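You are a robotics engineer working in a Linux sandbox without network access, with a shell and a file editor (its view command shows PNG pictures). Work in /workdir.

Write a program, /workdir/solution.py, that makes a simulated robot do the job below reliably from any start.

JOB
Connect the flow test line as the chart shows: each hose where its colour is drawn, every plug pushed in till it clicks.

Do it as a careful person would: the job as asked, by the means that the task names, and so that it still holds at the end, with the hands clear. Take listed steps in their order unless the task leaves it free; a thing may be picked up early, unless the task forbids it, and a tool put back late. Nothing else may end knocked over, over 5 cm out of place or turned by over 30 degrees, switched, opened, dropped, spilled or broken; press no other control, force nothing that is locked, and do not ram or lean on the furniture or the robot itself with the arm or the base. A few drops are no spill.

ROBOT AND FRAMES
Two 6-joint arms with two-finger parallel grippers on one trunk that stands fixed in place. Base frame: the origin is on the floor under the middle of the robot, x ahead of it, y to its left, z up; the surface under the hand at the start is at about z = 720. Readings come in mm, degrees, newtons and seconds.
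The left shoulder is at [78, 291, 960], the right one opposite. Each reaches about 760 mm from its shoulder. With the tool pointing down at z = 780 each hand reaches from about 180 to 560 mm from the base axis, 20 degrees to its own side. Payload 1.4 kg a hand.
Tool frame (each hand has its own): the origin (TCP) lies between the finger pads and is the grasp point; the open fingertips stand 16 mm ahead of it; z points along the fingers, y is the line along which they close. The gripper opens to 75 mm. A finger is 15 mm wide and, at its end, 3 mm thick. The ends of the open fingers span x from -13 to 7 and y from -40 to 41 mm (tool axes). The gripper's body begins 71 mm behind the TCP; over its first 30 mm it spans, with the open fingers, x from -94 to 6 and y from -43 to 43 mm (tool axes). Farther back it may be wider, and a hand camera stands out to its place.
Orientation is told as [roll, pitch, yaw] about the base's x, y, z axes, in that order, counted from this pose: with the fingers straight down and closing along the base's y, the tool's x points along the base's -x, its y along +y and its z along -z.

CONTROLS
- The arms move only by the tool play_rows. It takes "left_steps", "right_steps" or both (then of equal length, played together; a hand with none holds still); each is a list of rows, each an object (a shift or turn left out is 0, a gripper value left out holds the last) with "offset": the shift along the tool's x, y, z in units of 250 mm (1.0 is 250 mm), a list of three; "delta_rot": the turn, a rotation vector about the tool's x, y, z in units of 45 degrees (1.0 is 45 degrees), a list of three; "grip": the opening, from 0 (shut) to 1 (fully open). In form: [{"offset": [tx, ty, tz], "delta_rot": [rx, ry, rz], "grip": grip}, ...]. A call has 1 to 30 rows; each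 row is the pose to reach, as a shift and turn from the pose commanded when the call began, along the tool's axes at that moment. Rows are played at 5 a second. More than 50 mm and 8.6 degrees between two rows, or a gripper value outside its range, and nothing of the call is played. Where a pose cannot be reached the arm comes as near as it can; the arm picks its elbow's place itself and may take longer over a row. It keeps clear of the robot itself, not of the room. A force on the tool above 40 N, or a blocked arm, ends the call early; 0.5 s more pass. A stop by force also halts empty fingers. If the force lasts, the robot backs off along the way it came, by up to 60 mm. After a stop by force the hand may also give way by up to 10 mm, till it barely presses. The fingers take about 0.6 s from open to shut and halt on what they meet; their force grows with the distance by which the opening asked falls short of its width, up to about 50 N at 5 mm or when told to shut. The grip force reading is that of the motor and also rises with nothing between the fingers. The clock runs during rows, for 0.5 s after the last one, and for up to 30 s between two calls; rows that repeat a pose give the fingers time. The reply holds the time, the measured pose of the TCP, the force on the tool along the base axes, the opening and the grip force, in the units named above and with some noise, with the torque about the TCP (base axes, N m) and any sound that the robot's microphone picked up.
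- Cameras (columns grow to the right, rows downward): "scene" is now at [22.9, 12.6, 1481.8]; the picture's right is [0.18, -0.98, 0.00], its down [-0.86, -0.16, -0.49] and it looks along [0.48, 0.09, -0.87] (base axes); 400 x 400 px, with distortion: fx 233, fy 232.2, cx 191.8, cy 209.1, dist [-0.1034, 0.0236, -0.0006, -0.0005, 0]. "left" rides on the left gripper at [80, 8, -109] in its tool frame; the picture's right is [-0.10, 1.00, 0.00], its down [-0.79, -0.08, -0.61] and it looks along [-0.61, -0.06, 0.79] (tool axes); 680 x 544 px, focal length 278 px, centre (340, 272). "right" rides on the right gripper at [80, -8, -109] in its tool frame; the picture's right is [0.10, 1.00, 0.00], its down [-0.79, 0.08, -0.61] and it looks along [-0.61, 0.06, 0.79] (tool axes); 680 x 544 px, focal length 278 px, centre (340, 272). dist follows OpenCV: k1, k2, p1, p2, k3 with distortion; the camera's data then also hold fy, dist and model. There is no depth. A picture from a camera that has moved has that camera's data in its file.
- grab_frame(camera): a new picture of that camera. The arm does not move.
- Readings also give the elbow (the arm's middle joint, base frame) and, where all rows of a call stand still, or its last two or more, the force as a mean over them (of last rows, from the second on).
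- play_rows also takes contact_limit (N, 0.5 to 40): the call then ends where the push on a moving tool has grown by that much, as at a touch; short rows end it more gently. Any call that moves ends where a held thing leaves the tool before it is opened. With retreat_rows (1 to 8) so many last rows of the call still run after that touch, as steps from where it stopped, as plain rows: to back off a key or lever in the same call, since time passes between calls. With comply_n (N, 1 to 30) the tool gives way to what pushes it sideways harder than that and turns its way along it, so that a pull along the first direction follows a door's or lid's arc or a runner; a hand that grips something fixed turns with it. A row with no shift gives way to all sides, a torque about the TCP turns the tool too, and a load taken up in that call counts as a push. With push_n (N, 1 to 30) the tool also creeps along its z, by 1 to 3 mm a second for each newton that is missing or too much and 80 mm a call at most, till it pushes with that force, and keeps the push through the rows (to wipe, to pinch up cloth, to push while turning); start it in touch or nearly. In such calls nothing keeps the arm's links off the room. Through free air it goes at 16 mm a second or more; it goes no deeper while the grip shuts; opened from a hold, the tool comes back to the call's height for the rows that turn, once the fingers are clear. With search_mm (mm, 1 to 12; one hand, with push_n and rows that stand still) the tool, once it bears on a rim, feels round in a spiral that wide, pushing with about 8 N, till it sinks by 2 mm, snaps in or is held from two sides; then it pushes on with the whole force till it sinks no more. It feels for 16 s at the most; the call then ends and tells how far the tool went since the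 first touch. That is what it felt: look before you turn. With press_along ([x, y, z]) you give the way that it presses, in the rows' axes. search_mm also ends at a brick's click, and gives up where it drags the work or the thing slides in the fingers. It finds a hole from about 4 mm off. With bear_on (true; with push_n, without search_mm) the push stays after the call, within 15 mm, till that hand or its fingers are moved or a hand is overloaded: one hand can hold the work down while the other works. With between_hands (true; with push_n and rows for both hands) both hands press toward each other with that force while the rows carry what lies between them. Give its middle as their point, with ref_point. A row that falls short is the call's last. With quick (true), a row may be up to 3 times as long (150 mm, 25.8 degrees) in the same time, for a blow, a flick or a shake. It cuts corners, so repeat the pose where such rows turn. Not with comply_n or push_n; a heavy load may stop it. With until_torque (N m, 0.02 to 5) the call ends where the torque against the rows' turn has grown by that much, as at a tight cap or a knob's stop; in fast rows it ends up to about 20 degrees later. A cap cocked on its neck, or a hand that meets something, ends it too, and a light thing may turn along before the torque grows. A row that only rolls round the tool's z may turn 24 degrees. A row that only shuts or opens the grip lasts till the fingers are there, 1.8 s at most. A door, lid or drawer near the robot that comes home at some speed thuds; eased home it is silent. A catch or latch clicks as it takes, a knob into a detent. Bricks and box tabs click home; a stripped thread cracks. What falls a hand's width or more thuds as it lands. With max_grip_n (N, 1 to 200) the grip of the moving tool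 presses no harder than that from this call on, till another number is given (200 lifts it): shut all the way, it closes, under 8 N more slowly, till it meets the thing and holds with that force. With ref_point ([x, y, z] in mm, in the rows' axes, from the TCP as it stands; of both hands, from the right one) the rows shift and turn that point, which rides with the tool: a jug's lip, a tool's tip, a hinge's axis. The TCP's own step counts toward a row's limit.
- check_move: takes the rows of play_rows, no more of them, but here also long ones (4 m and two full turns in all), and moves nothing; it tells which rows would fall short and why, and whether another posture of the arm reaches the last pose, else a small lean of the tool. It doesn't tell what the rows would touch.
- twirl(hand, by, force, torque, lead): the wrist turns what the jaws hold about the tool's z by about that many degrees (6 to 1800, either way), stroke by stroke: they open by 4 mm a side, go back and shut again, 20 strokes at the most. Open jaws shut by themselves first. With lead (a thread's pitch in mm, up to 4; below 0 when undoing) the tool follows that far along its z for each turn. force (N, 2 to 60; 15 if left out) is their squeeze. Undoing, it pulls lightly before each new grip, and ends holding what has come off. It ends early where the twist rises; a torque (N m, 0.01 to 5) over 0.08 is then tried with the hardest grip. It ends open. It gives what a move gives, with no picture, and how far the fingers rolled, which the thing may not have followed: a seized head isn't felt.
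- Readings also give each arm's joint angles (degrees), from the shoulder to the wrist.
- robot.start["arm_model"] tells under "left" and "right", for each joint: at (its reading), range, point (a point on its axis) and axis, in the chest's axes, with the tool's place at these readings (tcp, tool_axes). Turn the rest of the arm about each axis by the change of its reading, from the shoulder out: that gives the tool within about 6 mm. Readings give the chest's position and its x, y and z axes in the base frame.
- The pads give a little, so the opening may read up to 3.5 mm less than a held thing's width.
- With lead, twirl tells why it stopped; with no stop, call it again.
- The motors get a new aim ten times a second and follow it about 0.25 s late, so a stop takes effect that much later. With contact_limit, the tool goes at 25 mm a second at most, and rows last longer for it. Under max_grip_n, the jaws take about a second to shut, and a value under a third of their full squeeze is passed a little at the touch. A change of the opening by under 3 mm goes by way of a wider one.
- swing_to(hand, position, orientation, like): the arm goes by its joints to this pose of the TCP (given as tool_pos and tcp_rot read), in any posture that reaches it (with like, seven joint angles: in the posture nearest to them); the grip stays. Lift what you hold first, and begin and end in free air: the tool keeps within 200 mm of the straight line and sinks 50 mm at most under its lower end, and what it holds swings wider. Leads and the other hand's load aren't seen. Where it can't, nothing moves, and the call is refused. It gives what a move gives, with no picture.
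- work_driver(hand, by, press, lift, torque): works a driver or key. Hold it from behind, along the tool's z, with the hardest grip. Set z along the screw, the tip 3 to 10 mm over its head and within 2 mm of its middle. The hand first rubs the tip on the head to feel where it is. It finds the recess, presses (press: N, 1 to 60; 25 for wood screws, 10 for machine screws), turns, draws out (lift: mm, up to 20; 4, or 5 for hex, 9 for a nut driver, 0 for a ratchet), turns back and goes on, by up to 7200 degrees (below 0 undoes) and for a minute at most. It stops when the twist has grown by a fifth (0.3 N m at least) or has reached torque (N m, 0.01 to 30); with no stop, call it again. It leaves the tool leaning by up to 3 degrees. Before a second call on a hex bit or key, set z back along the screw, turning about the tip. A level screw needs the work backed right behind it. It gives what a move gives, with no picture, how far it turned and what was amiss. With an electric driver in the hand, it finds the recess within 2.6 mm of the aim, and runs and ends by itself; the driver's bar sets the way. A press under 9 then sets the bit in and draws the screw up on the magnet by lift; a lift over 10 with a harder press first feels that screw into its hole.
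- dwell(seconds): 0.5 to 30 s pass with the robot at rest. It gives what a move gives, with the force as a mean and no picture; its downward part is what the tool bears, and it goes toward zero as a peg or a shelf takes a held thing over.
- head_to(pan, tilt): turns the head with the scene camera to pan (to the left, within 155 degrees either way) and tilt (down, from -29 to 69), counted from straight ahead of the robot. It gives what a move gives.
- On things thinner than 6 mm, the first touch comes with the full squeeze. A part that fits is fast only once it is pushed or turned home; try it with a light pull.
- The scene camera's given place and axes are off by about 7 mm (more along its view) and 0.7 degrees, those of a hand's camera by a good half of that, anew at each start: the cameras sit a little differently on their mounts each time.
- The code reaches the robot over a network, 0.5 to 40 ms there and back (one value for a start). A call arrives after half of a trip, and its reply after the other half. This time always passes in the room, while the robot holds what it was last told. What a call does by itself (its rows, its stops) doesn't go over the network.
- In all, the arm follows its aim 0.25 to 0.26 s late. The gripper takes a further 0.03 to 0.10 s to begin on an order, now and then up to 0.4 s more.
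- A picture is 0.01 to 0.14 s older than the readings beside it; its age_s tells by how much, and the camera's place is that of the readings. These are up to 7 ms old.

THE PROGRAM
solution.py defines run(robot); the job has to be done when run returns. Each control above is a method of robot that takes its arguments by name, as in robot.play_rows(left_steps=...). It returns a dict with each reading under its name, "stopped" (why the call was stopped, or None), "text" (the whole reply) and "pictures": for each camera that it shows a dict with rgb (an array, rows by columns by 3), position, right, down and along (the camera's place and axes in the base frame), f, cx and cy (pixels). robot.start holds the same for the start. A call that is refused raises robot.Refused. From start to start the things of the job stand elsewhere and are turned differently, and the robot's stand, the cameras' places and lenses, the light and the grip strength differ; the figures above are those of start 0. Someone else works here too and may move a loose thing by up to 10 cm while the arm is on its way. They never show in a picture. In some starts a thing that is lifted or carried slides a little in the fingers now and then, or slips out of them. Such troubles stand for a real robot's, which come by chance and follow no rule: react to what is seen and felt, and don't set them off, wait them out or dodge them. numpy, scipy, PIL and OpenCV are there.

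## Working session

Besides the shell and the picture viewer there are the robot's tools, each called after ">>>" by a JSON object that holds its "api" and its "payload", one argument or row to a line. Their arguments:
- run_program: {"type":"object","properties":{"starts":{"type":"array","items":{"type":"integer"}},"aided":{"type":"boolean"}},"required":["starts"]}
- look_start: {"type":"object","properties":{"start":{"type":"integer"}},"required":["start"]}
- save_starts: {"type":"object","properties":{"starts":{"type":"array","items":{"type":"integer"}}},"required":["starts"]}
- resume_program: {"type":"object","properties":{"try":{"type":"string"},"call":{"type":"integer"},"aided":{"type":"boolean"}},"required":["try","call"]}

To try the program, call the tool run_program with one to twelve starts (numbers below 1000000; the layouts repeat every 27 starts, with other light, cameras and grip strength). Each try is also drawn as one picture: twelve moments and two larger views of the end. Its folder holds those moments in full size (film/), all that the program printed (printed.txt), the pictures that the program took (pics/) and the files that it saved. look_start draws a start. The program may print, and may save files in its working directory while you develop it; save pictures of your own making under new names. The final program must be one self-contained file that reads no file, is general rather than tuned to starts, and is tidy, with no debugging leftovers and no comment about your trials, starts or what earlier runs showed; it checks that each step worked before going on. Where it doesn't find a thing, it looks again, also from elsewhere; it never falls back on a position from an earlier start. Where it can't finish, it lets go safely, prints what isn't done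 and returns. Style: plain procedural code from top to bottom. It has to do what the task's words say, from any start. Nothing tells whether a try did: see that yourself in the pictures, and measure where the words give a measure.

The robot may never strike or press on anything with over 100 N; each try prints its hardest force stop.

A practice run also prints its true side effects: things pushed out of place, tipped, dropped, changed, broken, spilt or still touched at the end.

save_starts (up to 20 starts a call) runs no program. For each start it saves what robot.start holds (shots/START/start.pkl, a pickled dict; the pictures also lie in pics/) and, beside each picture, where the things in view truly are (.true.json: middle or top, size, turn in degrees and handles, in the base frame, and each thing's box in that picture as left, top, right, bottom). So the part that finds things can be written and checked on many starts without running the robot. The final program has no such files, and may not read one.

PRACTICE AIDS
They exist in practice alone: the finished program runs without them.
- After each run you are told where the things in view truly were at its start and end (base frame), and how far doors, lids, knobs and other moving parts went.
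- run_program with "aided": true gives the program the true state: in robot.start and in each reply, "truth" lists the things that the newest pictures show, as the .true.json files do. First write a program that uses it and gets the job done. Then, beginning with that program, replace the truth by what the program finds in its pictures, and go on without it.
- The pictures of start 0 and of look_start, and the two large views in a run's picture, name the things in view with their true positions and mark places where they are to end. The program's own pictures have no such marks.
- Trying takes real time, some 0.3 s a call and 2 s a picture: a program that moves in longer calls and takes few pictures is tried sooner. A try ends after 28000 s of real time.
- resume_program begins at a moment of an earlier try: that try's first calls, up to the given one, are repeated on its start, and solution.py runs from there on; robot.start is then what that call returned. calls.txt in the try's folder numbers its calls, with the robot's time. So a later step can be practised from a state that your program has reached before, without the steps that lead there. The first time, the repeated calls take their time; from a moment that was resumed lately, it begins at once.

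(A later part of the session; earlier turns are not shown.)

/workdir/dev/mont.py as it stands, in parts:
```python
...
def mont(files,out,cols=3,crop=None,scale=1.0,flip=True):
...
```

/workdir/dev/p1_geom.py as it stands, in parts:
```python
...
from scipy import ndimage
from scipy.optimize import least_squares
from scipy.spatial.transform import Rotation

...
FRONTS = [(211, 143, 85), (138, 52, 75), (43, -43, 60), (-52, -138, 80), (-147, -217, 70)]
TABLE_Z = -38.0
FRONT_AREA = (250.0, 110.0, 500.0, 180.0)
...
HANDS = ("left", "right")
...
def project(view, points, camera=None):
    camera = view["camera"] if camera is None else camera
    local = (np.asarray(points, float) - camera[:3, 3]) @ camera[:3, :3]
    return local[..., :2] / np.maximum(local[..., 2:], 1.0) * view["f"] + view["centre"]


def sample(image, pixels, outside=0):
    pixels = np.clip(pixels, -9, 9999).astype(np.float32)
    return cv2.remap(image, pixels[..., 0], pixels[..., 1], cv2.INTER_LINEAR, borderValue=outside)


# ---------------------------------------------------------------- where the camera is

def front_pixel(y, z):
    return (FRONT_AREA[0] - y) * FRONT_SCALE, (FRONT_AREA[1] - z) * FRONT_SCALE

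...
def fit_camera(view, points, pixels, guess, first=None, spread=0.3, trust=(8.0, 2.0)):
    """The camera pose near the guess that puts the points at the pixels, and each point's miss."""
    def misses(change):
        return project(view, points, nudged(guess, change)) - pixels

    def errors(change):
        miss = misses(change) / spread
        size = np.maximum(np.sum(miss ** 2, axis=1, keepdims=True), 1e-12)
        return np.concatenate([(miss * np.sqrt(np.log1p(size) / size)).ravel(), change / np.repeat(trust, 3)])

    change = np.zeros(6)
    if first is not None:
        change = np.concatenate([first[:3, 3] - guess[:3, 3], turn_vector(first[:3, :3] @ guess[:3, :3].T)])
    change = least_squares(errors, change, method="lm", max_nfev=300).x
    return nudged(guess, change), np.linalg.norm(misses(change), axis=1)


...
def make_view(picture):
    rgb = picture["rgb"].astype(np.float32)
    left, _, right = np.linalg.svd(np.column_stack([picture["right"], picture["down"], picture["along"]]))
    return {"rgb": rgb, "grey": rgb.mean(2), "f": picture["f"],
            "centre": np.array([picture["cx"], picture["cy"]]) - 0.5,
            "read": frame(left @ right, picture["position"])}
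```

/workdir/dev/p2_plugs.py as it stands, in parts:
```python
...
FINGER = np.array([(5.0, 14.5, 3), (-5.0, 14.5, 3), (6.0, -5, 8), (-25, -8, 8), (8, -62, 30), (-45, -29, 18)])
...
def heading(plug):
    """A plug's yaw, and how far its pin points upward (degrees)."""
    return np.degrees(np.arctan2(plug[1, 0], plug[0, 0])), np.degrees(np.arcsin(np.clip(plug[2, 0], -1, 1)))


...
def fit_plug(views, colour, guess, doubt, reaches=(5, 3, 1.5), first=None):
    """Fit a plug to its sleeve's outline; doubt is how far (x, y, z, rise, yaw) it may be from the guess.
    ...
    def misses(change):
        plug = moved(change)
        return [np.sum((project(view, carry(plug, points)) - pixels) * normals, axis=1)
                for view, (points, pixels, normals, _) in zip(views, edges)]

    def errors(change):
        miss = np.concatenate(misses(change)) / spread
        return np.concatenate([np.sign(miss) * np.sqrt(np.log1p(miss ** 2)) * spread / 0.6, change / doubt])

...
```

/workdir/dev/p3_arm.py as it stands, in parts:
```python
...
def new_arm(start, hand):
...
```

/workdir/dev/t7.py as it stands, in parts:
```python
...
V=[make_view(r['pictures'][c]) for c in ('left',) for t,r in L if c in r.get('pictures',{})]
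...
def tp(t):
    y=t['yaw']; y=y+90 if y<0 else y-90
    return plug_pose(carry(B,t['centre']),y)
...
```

```bash
cd /workdir/dev; cat p2_plugs.py; echo ------------; cat p3_arm.py; echo -----------; cat t7.py; echo ----------; cat e3.py; cat mont.py
```

```text
# ---------------------------------------------------------------- plugs and hoses

# A plug's own frame lies in the middle of its coloured sleeve, with x toward the pin.
COLOURS = ("red", "yellow", "green", "blue")
SLEEVE_RADIUS = 7.5
SLEEVE_HALF = 13.0
PIN_END = 21.0
NUT_END = -25.0
LYING_Z = TABLE_Z + SLEEVE_RADIUS

# A finger's outline in the tool's x and z, with its thickness there; the first point is its lowest corner.
FINGER = np.array([(5.0, 14.5, 3), (-5.0, 14.5, 3), (6.0, -5, 8), (-25, -8, 8), (8, -62, 30), (-45, -29, 18)])


def add_colours(view, balance):
    """Give a view each hose colour's strength per pixel, and a mask of that colour."""
    red, green, blue = np.moveaxis(cv2.GaussianBlur(view["rgb"] * balance, (0, 0), 0.7), 2, 0)
    strengths = (red - 1.5 * green + 0.5 * np.minimum(blue, green), np.minimum(red, green) - blue,
                 green - np.maximum(red, blue), blue - (np.maximum(red, green) + red) / 2)
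    level = np.maximum(np.maximum(red, green), blue) + 25
    view["strength"] = {colour: np.maximum(strength, 0) for colour, strength in zip(COLOURS, strengths)}
    view["purity"] = {colour: strength / level for colour, strength in view["strength"].items()}
    view["mask"] = {colour: (purity > 0.2).astype(np.float32) for colour, purity in view["purity"].items()}


def finger_mask(view, mount, gap):
    """The pixels that the hand's own fingers and body hide."""
    mask = np.zeros(view["grey"].shape, np.uint8)
    for side in (1, -1):
        for part in (FINGER[:4], FINGER[2:]):
            points = [(x, side * (gap / 2 + y), z) for x, z, thickness in part for y in (0, thickness)]
            cv2.fillConvexPoly(mask, cv2.convexHull(np.round(project(view, points, mount)).astype(np.int32)), 1)
    body = [(x, y * (45 + gap / 3), z) for x in (6, -94) for y in (1, -1) for z in (-58, -130)]
    cv2.fillConvexPoly(mask, cv2.convexHull(project(view, body, mount).astype(np.int32)), 1)
    return cv2.dilate(mask, np.ones((3, 3), np.uint8)).astype(np.float32)


def plug_pose(middle, yaw, rise=0.0):
    return frame(turn([0, 0, yaw]) @ turn([0, -rise, 0]), middle)


def heading(plug):
    """A plug's yaw, and how far its pin points upward (degrees)."""
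    return np.degrees(np.arctan2(plug[1, 0], plug[0, 0])), np.degrees(np.arcsin(np.clip(plug[2, 0], -1, 1)))


def sleeve_outline(view, plug):
    """Points (plug frame) on the sleeve's outline that nut and fingers leave free, with pixels and normals."""
    angles = np.linspace(0, 2 * np.pi, 32, endpoint=False)
    rim = np.array([(x, SLEEVE_RADIUS * np.cos(a), SLEEVE_RADIUS * np.sin(a))
                    for x in (SLEEVE_HALF, -SLEEVE_HALF) for a in angles])
    flat = project(view, carry(plug, rim))
    hull = cv2.convexHull(flat.astype(np.float32), returnPoints=False)[:, 0]
    hull = np.append(hull, hull[0])
    sides = np.diff(flat[hull], axis=0)
    lengths = np.linalg.norm(sides, axis=1) + 1e-9
    along = np.append(0, np.cumsum(lengths))
    stops = np.linspace(0, along[-1], 60, endpoint=False)
    points = np.column_stack([np.interp(stops, along, axis) for axis in rim[hull].T])
    pixels = project(view, carry(plug, points))
    normals = (sides[:, ::-1] * (1, -1) / lengths[:, None])[np.searchsorted(along, stops, "right") - 1]
    nut = carry(plug, np.outer(np.linspace(-SLEEVE_HALF, NUT_END, 7), [1, 0, 0])) - view["camera"][:3, 3]
    rays = carry(plug, points) - view["camera"][:3, 3]
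    rays /= np.linalg.norm(rays, axis=1, keepdims=True)
    free = np.linalg.norm(np.cross(rays[:, None], nut), axis=2).min(1) > 5.6
    free &= sample(view["hidden"], pixels[None], 1)[0] < 0.1
    return points[free], pixels[free], normals[free]


def sleeve_edges(view, colour, plug, reach):
    """Where the sleeve's colour ends near its outline: outline points, edge pixels, normals, points tried."""
    points, pixels, normals = sleeve_outline(view, plug)
    if not len(points):
        return points, pixels, normals, 0
    scale = view["f"] / max((plug[:3, 3] - view["camera"][:3, 3]) @ view["camera"][:3, 2], 30.0)
    span = int(2 * max(reach * scale, 1.5))
    steps = np.arange(-span - 5, span + 6) / 2
    lines = pixels[:, None] + normals[:, None] * steps[:, None]
    strength, purity = sample(view["strength"][colour], lines), sample(view["purity"][colour], lines)
    drop = strength[:, 3:-7] - strength[:, 7:-3]
    ends = (purity[:, :-10] > 0.17) & (purity[:, 10:] < 0.55 * purity[:, :-10])
    ends &= drop == ndimage.maximum_filter1d(drop, 5, axis=1)
    ends[:, [0, -1]] = False
    best = np.argmax(ends * drop * (1 - 0.5 * (steps[5:-5] / steps[-6]) ** 2), axis=1)
    found = np.flatnonzero(ends[np.arange(len(best)), best])
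    a, b, c = (drop[found, best[found] + k] for k in (-1, 0, 1))
    offsets = steps[5:-5][best[found]] + 0.25 * (a - c) / np.minimum(a - 2 * b + c, -1e-6)
    return points[found], pixels[found] + normals[found] * offsets[:, None], normals[found], len(points)


def fit_plug(views, colour, guess, doubt, reaches=(5, 3, 1.5), first=None):
    """Fit a plug to its sleeve's outline; doubt is how far (x, y, z, rise, yaw) it may be from the guess.

    Returns the pose and, for each view, the share of the outline that was found on it."""
    def moved(change):
        return guess @ frame(turn([0, change[3], change[4]]), change[:3])

    def misses(change):
        plug = moved(change)
        return [np.sum((project(view, carry(plug, points)) - pixels) * normals, axis=1)
                for view, (points, pixels, normals, _) in zip(views, edges)]

    def errors(change):
        miss = np.concatenate(misses(change)) / spread
        return np.concatenate([np.sign(miss) * np.sqrt(np.log1p(miss ** 2)) * spread / 0.6, change / doubt])

    change = np.zeros(5)
    if first is not None:
        local = np.linalg.inv(guess) @ first
        change = np.append(local[:3, 3], turn_vector(local[:3, :3])[1:])
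    for reach in reaches:
        edges = [sleeve_edges(view, colour, moved(change), reach) for view in views]
        spread = 0.35 * reach
        change = least_squares(errors, change, method="lm", max_nfev=90).x
    shares = [np.sum(np.abs(miss) < 0.9) / max(edge[3], 20) for miss, edge in zip(misses(change), edges)]
    return moved(change), shares
------------


# ---------------------------------------------------------------- the arms

JOINTS = [0, 1, 3, 4, 5, 6]
STIFFNESS = np.array([80.0, 80.0, 80.0, 10.0, 10.0, 10.0])  # N m per radian
FRICTION = np.array([0.25, 0.85, 0.5, 0.4, 0.3, 0.35])  # degrees by which a joint trails its aim
BASE_PLAY = 0.15  # degrees to either side in the first joint's gear


def cross_matrix(v):
    return np.array([[0, -v[2], v[1]], [v[2], 0, -v[0]], [-v[1], v[0], 0]])


def read_pose(arm, joints):
    """The tool's pose in the base frame at these motor angles, and its change per degree of each."""
    pose, axes, points = arm["chest"], [], []
    for axis, point, angle in zip(arm["axes"], arm["points"], np.radians(joints - arm["rest"])):
        axes.append(pose[:3, :3] @ axis)
        points.append(carry(pose, point))
        skew = cross_matrix(axis)
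        swing = np.eye(3) + np.sin(angle) * skew + (1 - np.cos(angle)) * skew @ skew
        pose = pose @ frame(swing, point - swing @ point)
    pose = pose @ arm["tool"]
    return pose, np.hstack([np.radians(np.cross(axes, pose[:3, 3] - points)), axes]).T


def true_pose(arm, joints=None):
    """The tool's pose in the bench frame, corrected by what the pictures have shown so far."""
    joints = arm["joints"] if joints is None else joints
    return nudged(read_pose(arm, joints + arm["error"][6:])[0], arm["error"][:6])


def between(start, end):
    return np.concatenate([end[:3, 3] - start[:3, 3], turn_vector(end[:3, :3] @ start[:3, :3].T)])


def solve_joints(arm, target, joints):
    """The joint angles near the given ones that bring the tool to a bench pose; None if out of reach."""
    for _ in range(30):
        miss = between(true_pose(arm, joints), target)
        if np.abs(miss).max() < 0.02:
            return joints
        rates = read_pose(arm, joints)[1]
        step = np.linalg.solve(rates.T @ rates + 1e-3 * np.eye(6), rates.T @ miss)
        joints = np.clip(joints + step / max(1.0, np.abs(step).max() / 20), *arm["limits"])
    return None


def new_arm(start, hand):
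    model = start["arm_model"][hand]
    axes = np.array(model["axis"])[JOINTS]
    square = Rotation.from_matrix([np.transpose(start["chest axes"]), np.transpose(model["tool_axes"])]).as_matrix()
    arm = {"hand": hand, "chest": frame(square[0], start["chest position"]), "tool": frame(square[1], model["tcp"]),
           "axes": axes / np.linalg.norm(axes, axis=1, keepdims=True), "points": np.array(model["point"])[JOINTS],
           "rest": np.array(model["at"])[JOINTS], "limits": (np.array(model["range"])[JOINTS] + (1.5, -1.5)).T,
           "error": np.zeros(12), "doubt": np.diag(np.repeat([150.0, 1.0, 2.5], [3, 3, 6]) ** 2),
           "lag": {1: FRICTION.copy(), -1: -FRICTION}, "play": 0.0, "aim": None}
    arm["motors"] = arm["seen at"] = arm["rest"]
    arm["mount"] = np.linalg.inv(arm["chest"] @ arm["tool"]) @ make_view(start["pictures"][hand])["read"]
    take_readings(arm, start)
    return arm


def take_readings(arm, reply):
    hand = arm["hand"]
    motors = np.array(reply[hand + "_joint angles"])[JOINTS]
    axes = Rotation.from_euler("xyz", reply[hand + "_tcp_rot"], degrees=True).as_matrix() @ TOOL_DOWN
    pose, rates = read_pose(arm, motors)
    weights = np.repeat([0.3, 1.0], 3)
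    miss = between(pose, frame(axes, reply[hand + "_tool_pos"])) * weights
    motors += np.linalg.lstsq(np.vstack([rates * weights[:, None], np.eye(6)]), np.append(miss, np.zeros(6)), None)[0]
    arm["play"] = np.clip(arm["play"] - (motors[0] - arm["motors"][0]), -BASE_PLAY, BASE_PLAY)
    arm["motors"], arm["joints"] = motors, motors + np.eye(6)[0] * arm["play"]
    arm["gap"] = reply[hand + "_finger_gap"]


def learn_error(arm, tool):
    """Take a seen tool pose into the estimate of the bench's place and the joints' offsets."""
    travel = min(np.linalg.norm(arm["joints"] - arm["seen at"]) / 40, 1.0)
    arm["doubt"] += np.diag(np.repeat([0.5 + travel, 0.1 + 0.3 * travel, 0.1 * travel], [3, 3, 6]) ** 2)
    effect = np.hstack([np.eye(6), read_pose(arm, arm["joints"])[1]])
    noise = np.diag(np.repeat([0.1, 0.05], 3) ** 2)
    gain = arm["doubt"] @ effect.T @ np.linalg.inv(effect @ arm["doubt"] @ effect.T + noise)
    for _ in range(2):
        arm["error"] = arm["error"] + gain @ between(true_pose(arm), tool)
    arm["doubt"] = arm["doubt"] - gain @ effect @ arm["doubt"]
    arm["seen at"] = arm["joints"]


def reset_aim(cell, arm):
    """Make the commanded pose known again by sending the arm to where it is."""
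    pose = read_pose(arm, np.clip(arm["motors"], *arm["limits"]))[0]
    angles = Rotation.from_matrix(pose[:3, :3] @ TOOL_DOWN).as_euler("xyz", degrees=True)
    arm["aim"] = pose
    try:
        take_readings(arm, cell["robot"].swing_to(hand=arm["hand"], position=pose[:3, 3].tolist(),
                                                  orientation=angles.tolist()))
        arm["aim lost"] = False
    except cell["robot"].Refused:
        arm["aim lost"] = True


def play(cell, arm, aims, gap=None, **options):
    """Send the motors through these joint angles. False if the call was stopped."""
    poses, last = [], arm["aim"]
    for joints in aims:
        change = between(last, read_pose(arm, joints)[0])
        count = int(max(np.linalg.norm(change[:3]) / 48, np.linalg.norm(change[3:]) / 8.3)) + 1
        poses += [nudged(last, change * (k + 1) / count) for k in range(count)]
        last = poses[-1]
    for begin in range(0, len(poses), 30):
        steps = [np.linalg.inv(arm["aim"]) @ pose for pose in poses[begin:begin + 30]]
        rows = [{"offset": (step[:3, 3] / 250).tolist(), "delta_rot": (turn_vector(step[:3, :3]) / 45).tolist(),
                 **({} if gap is None else {"grip": float(gap) / 75})} for step in steps]
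        reply = cell["robot"].play_rows(**{arm["hand"] + "_steps": rows}, **options)
        take_readings(arm, reply)
        cell["clicked"] |= "click" in reply["text"]
        arm["aim"] = poses[begin + len(rows) - 1]
        if reply["stopped"]:
            arm["aim"], arm["aim lost"] = read_pose(arm, arm["motors"])[0], True
            return False
    return True


def joint_path(arm, poses, speed):
    """Joint angles, one set a row, along straight lines through the poses; None if out of reach."""
    path, joints, here = [], arm["joints"], true_pose(arm)
    for pose in poses:
        change = between(here, pose)
        count = int(max(np.linalg.norm(change[:3]) * 5 / speed, np.linalg.norm(change[3:]) / min(speed / 8, 7))) + 1
        for k in range(count):
            joints = solve_joints(arm, nudged(here, change * (k + 1) / count), joints)
            if joints is None:
                return None
            path.append(joints)
        here = pose
    return path


def follow(cell, arm, path, gap=None, **options):
    """Drive along a joint path, leading each joint by its friction, and learn that friction anew."""
    aims, mark, way = [], arm["joints"].copy(), np.zeros(6)
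    for joints in path:
        moving = np.abs(joints - mark) > 0.04
        way[moving], mark[moving] = np.sign(joints - mark)[moving], joints[moving]
        aim = joints + np.where(way > 0, arm["lag"][1], np.where(way < 0, arm["lag"][-1], 0.0))
        aim[0] += way[0] * BASE_PLAY if way[0] else -arm["play"]
        aims.append(aim)
    before = arm["joints"]
    done = play(cell, arm, aims, gap, **options)
    lately = (arm["joints"] - ([before] + path)[max(len(path) - 3, 0)]) * way
    if lately[0] > 2 * BASE_PLAY:
        arm["play"] = -way[0] * BASE_PLAY
        arm["joints"][0] = arm["motors"][0] + arm["play"]
    trail = aims[-1] - arm["motors"]
    if done and np.all(np.abs(trail) < FRICTION + 0.7):
        for side, lag in arm["lag"].items():
            lag += 0.3 * (trail - lag) * ((way == side) & (lately > 0.3))
    return done


def move(cell, arm, poses, speed=150.0, gap=None, **options):
    """Take the tool through bench poses at a speed in mm a second. False if it did not get there."""
    path = joint_path(arm, poses, speed)
    return path is not None and follow(cell, arm, path, gap, **options)


def set_gap(cell, arm, gap):
    """Open or shut the fingers with the arm's aim left as it is."""
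    for _ in range(2):
        reply = cell["robot"].play_rows(**{arm["hand"] + "_steps": [{"grip": float(gap) / 75}] * 2})
        take_readings(arm, reply)
        if not reply["stopped"]:
            return
        arm["aim"], arm["aim lost"] = read_pose(arm, arm["motors"])[0], True


def pressing(arm, joints, point, force):
    """The aim at which the arm, held at these joints, exerts a force (N) at a bench point and no torque."""
    lever = (point - true_pose(arm, joints)[:3, 3]) / 1000
    rates = read_pose(arm, joints)[1]
    torques = np.degrees(rates[:3]).T @ force / 1000 + rates[3:].T @ np.cross(lever, force)
    return np.clip(joints + np.degrees(torques / STIFFNESS), *arm["limits"])


def look(cell, arm):
    """A picture by this hand's camera, placed in the bench frame by the landmarks where they are seen."""
    view = make_view(cell["robot"].grab_frame(camera=arm["hand"])["pictures"][arm["hand"]])
    view["camera"] = true_pose(arm) @ arm["mount"]
    view["hidden"] = finger_mask(view, arm["mount"], arm["gap"])
    camera = place_camera(view, cell["landmarks"], view["camera"]) if "balance" in arm else None
    view["placed"] = camera is not None
    if view["placed"]:
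        view["camera"] = camera
        learn_error(arm, camera @ np.linalg.inv(arm["mount"]))
    add_colours(view, arm.get("balance", 1.0))
    return view
-----------
import pickle,time
exec(open('/workdir/dev/p1_geom.py').read()); exec(open('/workdir/dev/p2_plugs.py').read())
np.set_printoptions(precision=2,suppress=True,linewidth=150)
L=pickle.load(open('/workdir/runs/004_start0/log.pkl','rb'))
V=[make_view(r['pictures'][c]) for c in ('left',) for t,r in L if c in r.get('pictures',{})]
B=frame(np.eye(3),[-514,-77.5,-758])
V[6]['camera']=set_upright(V[6],find_socket_row(V[6],B@V[6]['read']))
hid=np.zeros((544,680),np.uint8); cv2.fillPoly(hid,[np.array([[330,235],[355,235],[440,380],[530,420],[530,544],[190,544],[190,400],[250,380]])],1)
lm=learn_landmarks(V[6],hid)
t=np.median(V[6]['rgb'][:150].reshape(-1,3),0); print(t)
for v in V:
    v['camera']=place_camera(v,lm,B@v['read']); v['hidden']=np.zeros((544,680),np.float32); add_colours(v,t.mean()/t)
truth=[t for t in L[0][1]['truth'] if 'plug' in t['name']]
def tp(t):
    y=t['yaw']; y=y+90 if y<0 else y-90
    return plug_pose(carry(B,t['centre']),y)
for SLEEVE_RADIUS,SLEEVE_HALF in [(7.5,12),(7.5,12.5),(7.5,13),(7.5,13.5),(7.3,12.5),(7.3,13),(7.7,13)]:
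    S=[]
    for t in truth:
        P,sh=fit_plug([V[i] for i in (1,2,3,6,7,8,9,10)],t['name'].split()[0],tp(t),np.array([9,9,9,20,20.])); S.append(sum(sh))
    print(SLEEVE_RADIUS,SLEEVE_HALF,np.mean(S))
SLEEVE_RADIUS,SLEEVE_HALF=7.5,13
out=[]
for t in truth:
    c=t['name'].split()[0]
    P,sh=fit_plug([V[i] for i in (1,2,3,6,7,8,9,10)],c,tp(t),np.array([9,9,9,20,20.])); print(c,(np.linalg.inv(tp(t))@P)[:3,3],P[2,3].round(2),np.array(heading(P))-heading(tp(t)),np.array(sh))
    for i in (0,1,9):
        t0=time.time(); Q,sh=fit_plug([V[i]],c,nudged(tp(t),np.array([3,2,.5,0,0,8])),np.array([9,9,.5,2,20.])); print('     ',i,Q[:3,3]-P[:3,3],np.array(heading(Q))-heading(P),np.array(sh),round(time.time()-t0,2))
    row=[]
    for i in (0,2,6,9,10):
        v=V[i]; u=project(v,P[:3,3]); g=np.stack(np.meshgrid(np.arange(200),np.arange(200)),-1); k=2.5 if i>2 else 5
        im=sample(v['rgb'],u-(g-100)/k).astype(np.uint8)
        for p in sleeve_outline(v,P)[1]: cv2.circle(im,tuple(np.round(100-(p-u)*k).astype(int).tolist()),1,(255,0,255),-1)
        for p in project(v,carry(P,[[PIN_END,0,0],[NUT_END,0,0]])): cv2.circle(im,tuple(np.round(100-(p-u)*k).astype(int).tolist()),2,(0,255,255),-1)
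        row.append(im)
    out.append(np.vstack(row))
cv2.imwrite('pics/m.png',np.hstack(out)[...,::-1])
----------

import pickle
LOG=[]; CMD={}
def rpy(T): return Rotation.from_matrix(T[:3,:3]@TOOL_DOWN).as_euler('xyz',degrees=True)
def readpose(r,h): return frame(Rotation.from_euler('xyz',r[h+'_tcp_rot'],degrees=True).as_matrix()@TOOL_DOWN,r[h+'_tool_pos'])
def show(tag,h,r):
    LOG.append((tag,h,CMD[h].copy(),r)); T=readpose(r,h)
    if 0: print(tag,r['clock'],'cmd',CMD[h][:3,3].round(1),'err',(T[:3,3]-CMD[h][:3,3]).round(1),turn_vector(T[:3,:3]@CMD[h][:3,:3].T).round(1),'F',r[h+'_force'],r[h+'_joint angles'],r['stopped'])
def swing(robot,h,T):
    r=robot.swing_to(hand=h,position=T[:3,3].tolist(),orientation=rpy(T).tolist()); CMD[h]=T; show('swing',h,r)
def move(robot,h,T,grip=None,step=30,**kw):
    D=np.linalg.inv(CMD[h])@T; d=D[:3,3]; w=turn_vector(D[:3,:3])
    n=int(max(1,np.ceil(np.linalg.norm(d)/step),np.ceil(np.linalg.norm(w)/6)))
    rows=[dict(offset=list(d*(i+1)/n/250),delta_rot=list(w*(i+1)/n/45)) for i in range(n)]
    if grip is not None:
        for r in rows: r['grip']=grip
    r=robot.play_rows(**{h+'_steps':rows},**kw); CMD[h]=T; show('move ',h,r); return r
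def pic(robot,c):
    r=robot.grab_frame(camera=c); LOG.append(('pic',c,None,r))
J=[0,1,3,4,5,6]
def fk(h,q):
    m=st['arm_model'][h]; T=frame(np.array(st['chest axes']).T,st['chest position'])
    for j,a in zip(J,q):
        ax=np.array(m['axis'][j]); R=turn(ax/np.linalg.norm(ax)*(a-m['at'][j])); p=np.array(m['point'][j]); T=T@frame(R,p-R@p)
    return T@frame(np.array(m['tool_axes']).T,m['tcp'])
def ik(h,T,q):
    def e(q):
        A=fk(h,q); return np.concatenate([A[:3,3]-T[:3,3],turn_vector(A[:3,:3]@T[:3,:3].T)])
    return least_squares(e,q).x

def jmove(robot,h,Q,tag,**kw):
    rows=[]
    for q in Q:
        T=fk(h,q); D=np.linalg.inv(CMD[h])@T
        rows.append(dict(offset=list(D[:3,3]/250),delta_rot=list(turn_vector(D[:3,:3])/45)))
    r=robot.play_rows(**{h+'_steps':rows},**kw); CMD[h]=CMD[h]@frame(turn(turn_vector(D[:3,:3])),D[:3,3]); show(tag,h,r)
    return ik(h,readpose(r,h),q),r
def run(robot):
    global st
    st=robot.start
    np.set_printoptions(precision=2,suppress=True,linewidth=170,floatmode='fixed',sign=' ')
    LOG.append(('start',None,None,robot.start))
    swing(robot,'right',tool_pose([330,-350,950],25))
    h='left'
    g=[t for t in st['truth'] if t['name']=='guard sleeve'][0]['centre']; O=np.array([g[0]-31,g[1]-302.5,758])
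    swing(robot,h,tool_pose(O+[-100,0,150],42))
    r=move(robot,h,tool_pose(O+[-40,0,18],42),0.0)
    q0=ik(h,CMD[h],np.array(r[h+'_joint angles'])[J])
    sg=np.array([1,1,1,1,1,1.])
    for a in list(np.arange(0.2,2.21,0.125))+list(np.arange(1.7,-1.0,-0.125)):
        q,r=jmove(robot,h,[q0+a*sg],'ramp'); print('ramp %.2f'%a,q-q0,'lag',q0+a*sg-q)
    rng=np.random.default_rng(0)
    A=np.array([.35,.9,.65,.5,.35,.45])
    for name,prof in (('fast',[1.6,-1.5,1.4,-1.3,1.2,-1.1,1,-.9,.8,0]),('slow',np.repeat([1.5,-1.4,1.3,-1.2,1.1,-1,.9,0],2))):
      for k in range(5):
        qt=q0+rng.normal(0,.4,6)
        q,r=jmove(robot,h,[qt+A*a for a in prof],'dither'); print('dither',name,qt-q,readpose(r,h)[:3,3]-CMD[h][:3,3])
    for x in range(-16,36,4):
        r=move(robot,h,tool_pose(O+[x,0,18],42)); q=ik(h,readpose(r,h),q0); print('press',x,readpose(r,h)[:3,3]-O,ik(h,CMD[h],q0)-q,r[h+'_force'],r[h+'_wrist_torque'],r['stopped'])
        if x%12==8: pic(robot,h)
        if r['stopped'] or r[h+'_force'][0]<-25: break
    pic(robot,h)
    move(robot,h,tool_pose(O+[-40,0,18],42))
    pickle.dump(LOG,open('log.pkl','wb'))
import sys
from PIL import Image, ImageDraw
def mont(files,out,cols=3,crop=None,scale=1.0,flip=True):
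    ims=[]
    for f in files:
        im=Image.open(f).convert('RGB')
        if flip and 'scene' not in f and 'film' not in f: im=im.rotate(180)
        if crop: im=im.crop(crop)
        if scale!=1: im=im.resize((int(im.width*scale),int(im.height*scale)),Image.LANCZOS)
        ImageDraw.Draw(im).text((3,3),f.split('/')[-1],fill=(255,0,255))
        ims.append(im)
    w=max(i.width for i in ims);h=max(i.height for i in ims)
    W=Image.new('RGB',(w*cols,h*((len(ims)+cols-1)//cols)))
    for k,i in enumerate(ims): W.paste(i,(w*(k%cols),h*(k//cols)))
    W.save(out)
```

```bash
cd /workdir; ls runs runs/004_start0 runs/004_start0/pics; cat runs/004_start0/calls.txt | head -50; python3 -c "
import json;d=json.load(open('shots/0/pics/000_scene.true.json'));print(json.dumps(d)[:3000])"
```

```text
runs:
002_start1
004_start0
005_start0
006_start0
006_start4

runs/004_start0:
calls.txt
film
film.png
log.pkl
pics
printed.txt
solution.py

runs/004_start0/pics:
000_left.json
000_left.png
000_right.json
000_right.png
000_scene.json
000_scene.png
005_scene.json
005_scene.png
008_left.json
008_left.png
012_left.json
012_left.png
015_left.json
015_left.png
018_left.json
018_left.png
022_left.json
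022_left.png
025_left.json
025_left.png
028_left.json
028_left.png
032_left.json
032_left.png
035_left.json
035_left.png
039_left.json
039_left.png
040_scene.json
040_scene.png
044_right.json
044_right.png
1 2.4 s play_rows
2 4.5 s play_rows
3 5.7 s head_to
4 5.7 s grab_frame
5 8.5 s play_rows
6 9.2 s play_rows
7 9.2 s grab_frame
8 10.4 s play_rows
9 11.1 s play_rows
10 11.1 s grab_frame
11 12.3 s play_rows
12 13.0 s play_rows
13 13.0 s grab_frame
14 14.0 s play_rows
15 14.7 s play_rows
16 14.7 s grab_frame
17 16.0 s play_rows
18 16.7 s play_rows
19 16.7 s grab_frame
20 17.5 s play_rows
21 18.2 s play_rows
22 18.2 s grab_frame
23 19.6 s play_rows
24 20.3 s play_rows
25 20.3 s grab_frame
26 22.4 s play_rows
27 23.2 s play_rows
28 23.2 s grab_frame
29 25.5 s play_rows
30 26.3 s play_rows
31 26.3 s grab_frame
32 27.0 s play_rows
33 27.8 s play_rows
34 27.8 s grab_frame
35 27.8 s grab_frame
36 31.4 s play_rows
37 33.1 s play_rows
38 33.1 s grab_frame
{"time_s": 0.0, "things": [{"name": "red hose", "centre": [320.0, 66.0, 727.0], "corners": [[276.0, 23.0, 728.0], [392.0, 83.0, 726.0], [383.0, 109.0, 727.0], [264.0, 68.0, 723.0]], "top_z": 732.0, "box": [187, 221, 207, 257]}, {"name": "red hose plug", "centre": [397.0, 124.0, 727.0], "size": [15.0, 15.0, 46.0], "yaw": 136.0, "tilt": 90, "foot_top_z": [719.0, 736.0], "box": [179, 213, 188, 222]}, {"name": "red hose plug", "centre": [413.0, 84.0, 729.0], "size": [15.0, 15.0, 46.0], "yaw": 91.0, "tilt": 96, "foot_top_z": [718.0, 740.0], "box": [193, 210, 198, 221]}, {"name": "yellow hose", "centre": [335.0, -124.0, 724.0], "corners": [[292.0, -166.0, 723.0], [420.0, -122.0, 727.0], [400.0, -69.0, 727.0], [271.0, -119.0, 723.0]], "top_z": 727.0, "box": [235, 226, 263, 265]}, {"name": "yellow hose plug", "centre": [419.0, -62.0, 727.0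], "size": [15.0, 15.0, 46.0], "yaw": -69.0, "tilt": 90, "foot_top_z": [720.0, 735.0], "box": [232, 215, 238, 226]}, {"name": "yellow hose plug", "centre": [439.0, -114.0, 727.0], "size": [15.0, 15.0, 46.0], "yaw": -69.0, "tilt": 90, "foot_top_z": [720.0, 735.0]}, {"name": "blue hose", "centre": [317.0, 229.0, 724.0], "corners": [[253.0, 201.0, 723.0], [394.0, 216.0, 727.0], [397.0, 264.0, 727.0], [262.0, 246.0, 723.0]], "top_z": 727.0, "box": [139, 211, 159, 252]}, {"name": "blue hose plug", "centre": [417.0, 268.0, 727.0], "size": [15.0, 15.0, 46.0], "yaw": -80.0, "tilt": 90, "foot_top_z": [720.0, 735.0], "box": [145, 201, 150, 212]}, {"name": "blue hose plug", "centre": [414.0, 221.0, 727.0], "size": [15.0, 15.0, 46.0], "yaw": -78.0, "tilt": 90, "foot_top_z": [720.0, 735.0], "box": [157, 203, 161, 215]}, {"name": "green hose", "centre": [324.0, -3.0, 724.0], "corners": [[272.0, -30.0, 723.0], [406.0, -24.0, 727.0], [401.0, 32.0, 727.0], [266.0, 16.0, 723.0]], "top_z": 727.0, "box": [203, 221, 226, 262]}, {"name": "green hose plug", "centre": [422.0, 34.0, 727.0], "size": [15.0, 15.0, 46.0], "yaw": -85.0, "tilt": 90, "foot_top_z": [720.0, 735.0], "box": [207, 210, 211, 221]}, {"name": "green hose plug", "centre": [427.0, -22.0, 727.0], "size": [15.0, 15.0, 46.0], "yaw": -85.0, "tilt": 90, "foot_top_z": [720.0, 735.0]}, {"name": "valve knob", "centre": [345.0, 365.0, 730.0], "size": [24.0, 24.0, 20.0], "yaw": -90.0, "tilt": 0, "foot_top_z": [720.0, 740.0], "box": [113, 215, 121, 222]}, {"name": "rotameter head", "centre": [435.0, 390.0, 737.0], "size": [54.0, 54.0, 34.0], "yaw": -90.0, "tilt": 0, "foot_top_z": [720.0, 754.0], "box": [110, 188, 126, 204]}, {"name": "guard sleeve", "centre": [545.0, 380.0, 785.0], "size": [51.0, 51.0, 130.0], "yaw": -90.0, "tilt": 0, "foot_top_z":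 [720.0, 850.0], "box": [117, 151, 132, 180]}, {"name": "poppet", "centre": [525.0, -285.0, 731.0], "size": [12.0, 12.0, 21.0], "yaw": -90.0, "tilt": 0, "foot_top_z": [720.0, 741.0]}]}
```

View /workdir/pics/m.png

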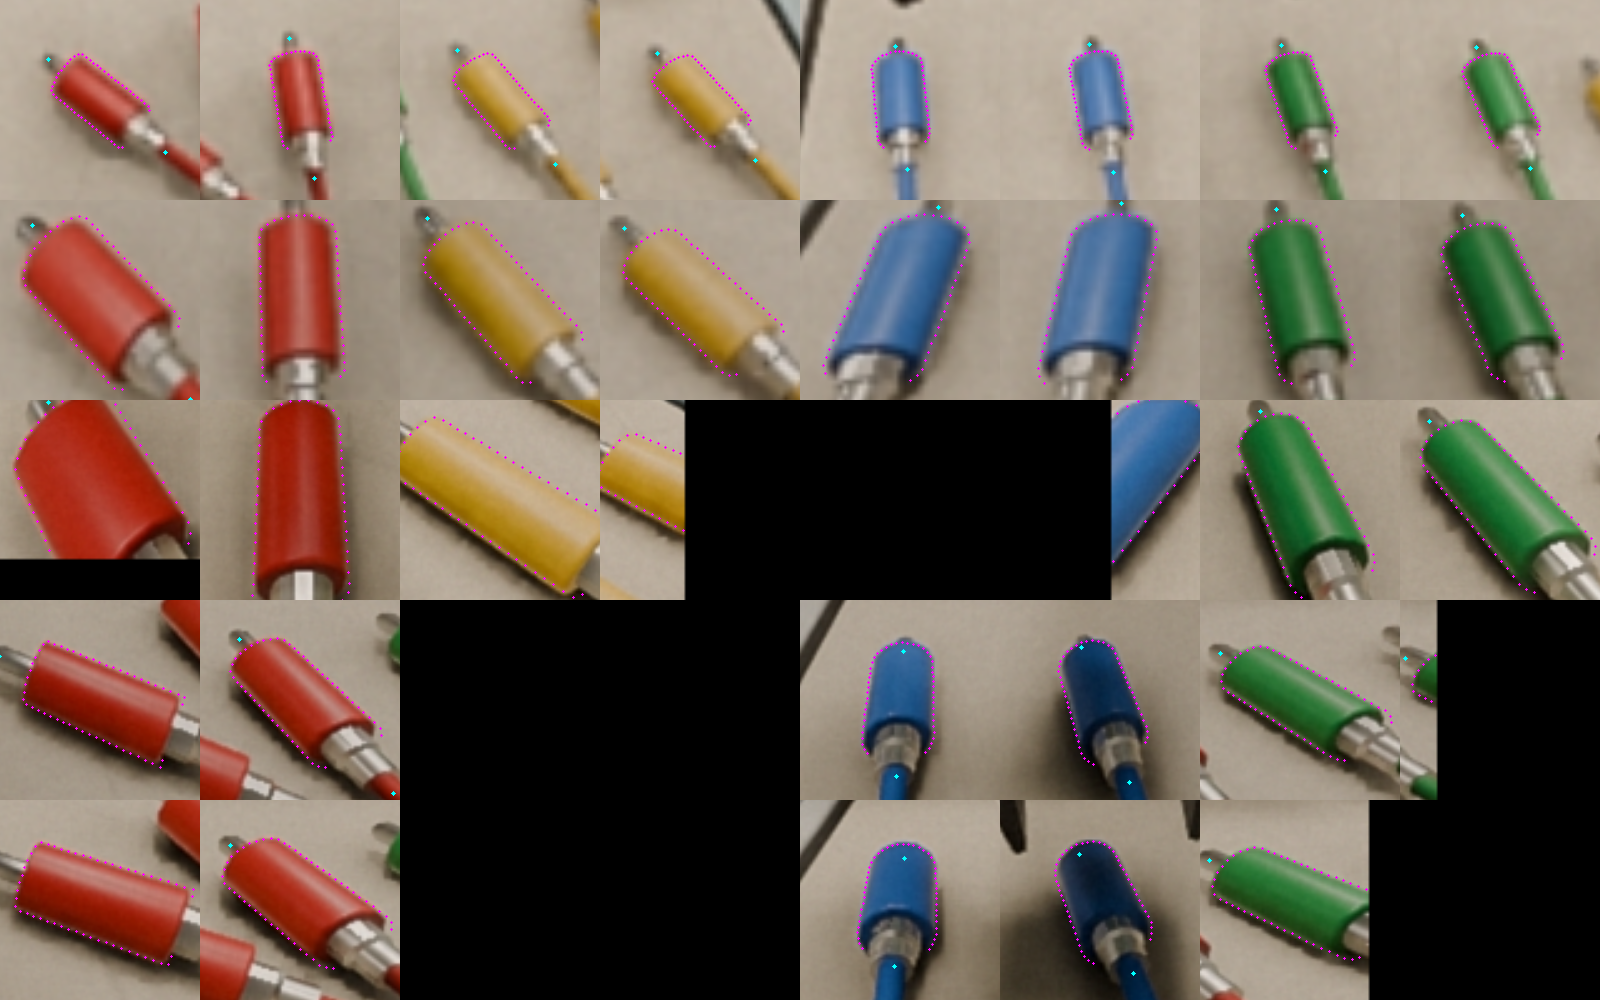

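```bash
cd /workdir; python3 - <<'E'
s=open('dev/p2_plugs.py').read()
s=s.replace("SLEEVE_RADIUS = 7.5\n","SLEEVE_RADIUS = 7.5\nREAR_RADIUS = 6.5\n")
s=s.replace("""    rim = np.array([(x, SLEEVE_RADIUS * np.cos(a), SLEEVE_RADIUS * np.sin(a))
                    for x in (SLEEVE_HALF, -SLEEVE_HALF) for a in angles])""","""    rim = np.array([(x, radius * np.cos(a), radius * np.sin(a))
                    for x, radius in ((SLEEVE_HALF, SLEEVE_RADIUS), (-SLEEVE_HALF, REAR_RADIUS)) for a in angles])""")
open('dev/p2_plugs.py','w').write(s)
t=open('dev/t7.py').read()
a=t.index("for SLEEVE_RADIUS,SLEEVE_HALF in"); 
open('dev/t8.py','w').write(t[:a]+'''
VV=[V[i] for i in (1,2,3,6,7,8,9,10)]
PP=[tp(t) for t in truth]
for SLEEVE_RADIUS,REAR_RADIUS,SLEEVE_HALF in [(7.5,6.5,13),(7.5,6.5,12.5),(7.5,6.5,12),(7.5,6.25,12.5),(7.5,6.75,12.5),(7.25,6.5,12.5),(7,7,12.5),(7.25,6.75,12.5),(7.5,6,12.5)]:
    S=[];Z=[];Y=[]
    for k,t in enumerate(truth):
        P,sh=fit_plug(VV,t['name'].split()[0],tp(t),np.array([9,9,9,20,20.]),reaches=(3,1.5,1.5),first=PP[k]); S.append(sum(sh)); PP[k]=P; Z.append(P[2,3]); Y.append(heading(P)[1])
    print(SLEEVE_RADIUS,REAR_RADIUS,SLEEVE_HALF,np.mean(S).round(2),np.array(Z),np.array(Y))
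''')
E
python3 dev/t8.py
```

```text
[172. 158. 140.]
7.5 6.5 13 1.72 [-31.   -29.   -32.08 -31.   -31.   -32.12 -31.   -31.73] [-0.   -0.   -2.18 -0.   -0.   -4.32 -0.   -2.62]
7.5 6.5 12.5 4.74 [-31.81 -30.9  -32.32 -32.37 -32.37 -32.11 -32.47 -32.08] [-4.81  3.58 -0.52 -0.08 -3.04 -4.82  0.31 -5.85]
7.5 6.5 12 4.76 [-31.76 -30.8  -32.36 -31.68 -32.32 -32.7  -32.45 -32.09] [-5.63  3.15 -0.92 -2.76 -3.38  0.64  0.36 -6.02]
7.5 6.25 12.5 4.6 [-31.43 -30.69 -32.48 -31.81 -32.27 -32.48 -32.51 -31.78] [-6.83  2.52  0.16 -2.33 -3.27 -1.41  0.53 -7.31]
7.5 6.75 12.5 5.05 [-32.05 -31.1  -32.22 -31.82 -32.55 -32.44 -32.39 -32.39] [-3.76  4.91 -1.24 -2.45 -2.89 -2.68 -0.12 -4.01]
7.25 6.5 12.5 4.84 [-31.61 -30.72 -32.43 -31.95 -32.15 -31.92 -32.45 -31.85] [-4.76  3.84  0.2  -2.2  -2.97 -4.18  0.55 -5.23]
7 7 12.5 5.4 [-32.1  -30.97 -32.37 -32.31 -32.46 -32.46 -32.25 -32.36] [-2.    6.41 -0.16 -0.98 -0.84 -0.36  0.42 -0.97]
7.25 6.75 12.5 5.14 [-31.9  -30.93 -32.35 -32.18 -32.43 -32.25 -32.37 -32.18] [-3.37  5.08 -0.06 -1.1  -1.65 -2.35  0.24 -3.27]
7.5 6 12.5 4.49 [-31.19 -30.51 -32.52 -31.93 -32.02 -32.74 -32.54 -31.49] [-7.94  1.58  0.48 -1.64 -4.39 -0.63  0.87 -9.  ]
```

```bash
cd /workdir; python3 - <<'E'
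s=open('dev/p2_plugs.py').read()
s=s.replace("SLEEVE_RADIUS = 7.5\nREAR_RADIUS = 6.5\n","SLEEVE_RADIUS = 7.0\n")
s=s.replace("""    rim = np.array([(x, radius * np.cos(a), radius * np.sin(a))
                    for x, radius in ((SLEEVE_HALF, SLEEVE_RADIUS), (-SLEEVE_HALF, REAR_RADIUS)) for a in angles])""","""    rim = np.array([(x, SLEEVE_RADIUS * np.cos(a), SLEEVE_RADIUS * np.sin(a))
                    for x in (SLEEVE_HALF, -SLEEVE_HALF) for a in angles])""")
a=s.index("    def errors(change):"); b=s.index("    change = np.zeros(5)")
s=s[:a]+s[b:]
s=s.replace("""        spread = 0.35 * reach
        change = least_squares(errors, change, method="lm", max_nfev=90).x
""","""        change = robust_fit(lambda change: np.concatenate(misses(change)), change, doubt, 0.4 * reach)
""")
open('dev/p2_plugs.py','w').write(s)
s=open('dev/p1_geom.py').read()
s=s.replace("from scipy.optimize import least_squares\n","")
s=s.replace('''

# ---------------------------------------------------------------- where the camera is
''','''

def robust_fit(misses, change, doubt, spread):
    """The change, of about the size doubt, that makes the misses least; those beyond spread count little."""
    for _ in range(12):
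        miss = misses(change)
        rates = np.array([(misses(change + step) - miss) / 1e-3 for step in 1e-3 * np.eye(len(change))])
        weighted = rates / (spread ** 2 + miss ** 2)
        step = np.linalg.solve(weighted @ rates.T + np.diag(1 / doubt ** 2), weighted @ miss + change / doubt ** 2)
        change = change - step
        if np.abs(step).max() < 0.02:
            break
    return change


# ---------------------------------------------------------------- where the camera is
''')
a=s.index("    def errors(change):"); b=s.index("    change = np.zeros(6)")
s=s[:a]+s[b:]
s=s.replace('''    change = least_squares(errors, change, method="lm", max_nfev=300).x
''','''    change = robust_fit(lambda change: misses(change).ravel(), change, np.repeat(trust, 3), spread)
''')
s=s.replace("TABLE_Z = -38.0","TABLE_Z = -40.0")
open('dev/p1_geom.py','w').write(s)
t=open('dev/t7.py').read()
a=t.index("for SLEEVE_RADIUS,SLEEVE_HALF in"); 
open('dev/t8.py','w').write(t[:a]+'''
print([v['dbg'] for v in V])
VV=[V[i] for i in (1,2,3,6,7,8,9,10)]
PP=[tp(t) for t in truth]
for SLEEVE_RADIUS,SLEEVE_HALF in [(7,13),(7,12.5),(7,12.25),(7,12),(7,11.75),(6.8,12.25),(6.9,12.25),(7.1,12.25),(7.2,12.25)]:
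    S=[];Z=[];Y=[]
    for k,t in enumerate(truth):
        P,sh=fit_plug(VV,t['name'].split()[0],tp(t),np.array([9,9,9,20,20.]),reaches=(3,1.5,1.5),first=PP[k]); S.append(sum(sh)); PP[k]=P; Z.append(P[2,3]); Y.append(heading(P)[1])
    print(SLEEVE_RADIUS,SLEEVE_HALF,np.mean(S).round(2),np.array(Z),np.array(Y))
''')
E
python3 dev/t8.py
```

```text
[172. 158. 140.]
[(34, 34, 0.11), (50, 50, 0.1), (37, 37, 0.09), (41, 40, 0.04), (41, 41, 0.03), (51, 50, 0.02), (52, 52, 0.01), (33, 33, 0.1), (27, 27, 0.13), (20, 20, 0.11), (16, 16, 0.11)]
7 13 5.35 [-32.2  -31.03 -32.27 -32.11 -32.37 -32.37 -32.26 -32.38] [-1.61  6.23 -0.96 -2.23 -1.89 -0.79  0.1  -1.16]
7 12.5 5.44 [-32.13 -30.99 -32.35 -32.24 -32.45 -32.45 -32.25 -32.39] [-1.75  6.45 -0.14 -1.24 -0.67 -0.37  0.3  -0.82]
7 12.25 5.41 [-32.16 -30.95 -32.24 -32.2  -32.45 -32.5  -32.25 -32.35] [-1.77  6.48 -0.74 -1.44 -0.16  0.34  0.36 -1.06]
7 12 5.39 [-32.16 -30.91 -32.24 -32.17 -32.5  -32.54 -32.24 -32.36] [-1.83  6.29 -0.75 -1.66  0.18  0.67  0.39 -1.05]
7 11.75 5.38 [-32.21 -30.9  -32.29 -32.2  -32.53 -32.51 -32.22 -32.36] [-1.8   6.31 -0.17 -1.72  0.31  0.43  0.19 -1.2 ]
6.8 12.25 4.72 [-31.69 -30.63 -32.47 -32.31 -32.36 -32.49 -32.17 -31.99] [-2.59  5.98 -0.29 -1.29  0.96  1.19  1.44 -2.69]
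6.9 12.25 5.08 [-31.95 -30.79 -32.39 -32.32 -32.38 -32.44 -32.2  -32.16] [-2.37  6.06 -0.66 -1.12  0.22  0.43  0.97 -1.83]
7.1 12.25 5.73 [-32.19 -31.05 -32.18 -31.99 -32.54 -32.54 -32.3  -32.51] [-1.66  6.53 -0.77 -2.11 -0.44 -0.07  0.11 -0.11]
7.2 12.25 5.76 [-32.23 -31.13 -32.11 -31.69 -32.56 -32.58 -32.33 -32.63] [-1.57  6.57 -0.87 -3.22 -1.12 -0.41 -0.02 -0.1 ]
```

```bash
cd /workdir; sed -i 's/^SLEEVE_RADIUS = 7.0/SLEEVE_RADIUS = 7.2/; s/^SLEEVE_HALF = 13.0/SLEEVE_HALF = 12.3/; s/^NUT_END = -25.0/NUT_END = -23.0/; s/^PIN_END = 21.0/PIN_END = 22.0/; s/^LYING_Z = .*/LYING_Z = TABLE_Z + 7.5/' dev/p2_plugs.py
cat > dev/t9.py <<'E'
import pickle,time
for p in ('p1_geom','p2_plugs','p3_arm'): exec(open('/workdir/dev/%s.py'%p).read())
np.set_printoptions(precision=2,suppress=True,linewidth=150)
rows=[]
for s in (0,3,7):
    st=pickle.load(open('shots/%d/start.pkl'%s,'rb')); row=[]
    for h in HANDS:
        arm=new_arm(st,h); v=make_view(st['pictures'][h]); print(arm['mount'][:3,3],arm['gap'])
        k=3; u0=np.array([210,215.]); g=np.stack(np.meshgrid(np.arange(780),np.arange(330)),-1)
        im=sample(v['rgb'],u0+g/k).astype(np.uint8)
        for side in (1,-1):
            for x,z,t in FINGER:
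                for y in (0,t):
                    p=project(v,(x,side*(37.5+y),z),arm['mount']); cv2.circle(im,tuple(np.round((p-u0)*k).astype(int).tolist()),2,(255,0,255),-1)
        row.append(im)
    rows.append(np.hstack(row))
cv2.imwrite('pics/m.png',np.vstack(rows)[...,::-1])
E
python3 dev/t9.py; python3 -c "
exec(open('dev/mont.py').read())
import glob
mont(sorted(glob.glob('runs/004_start0/pics/*left.png'))[:9],'pics/z.png',3,scale=0.75)"
```

```text
[  80.32    7.08 -110.27] 75.0
[  80.68   -7.62 -108.73] 75.0
[  80.53    6.99 -110.35] 75.0
[  80.74   -7.74 -109.04] 75.0
[  79.34    8.04 -110.57] 74.9
[  80.09   -8.27 -109.13] 74.9
```

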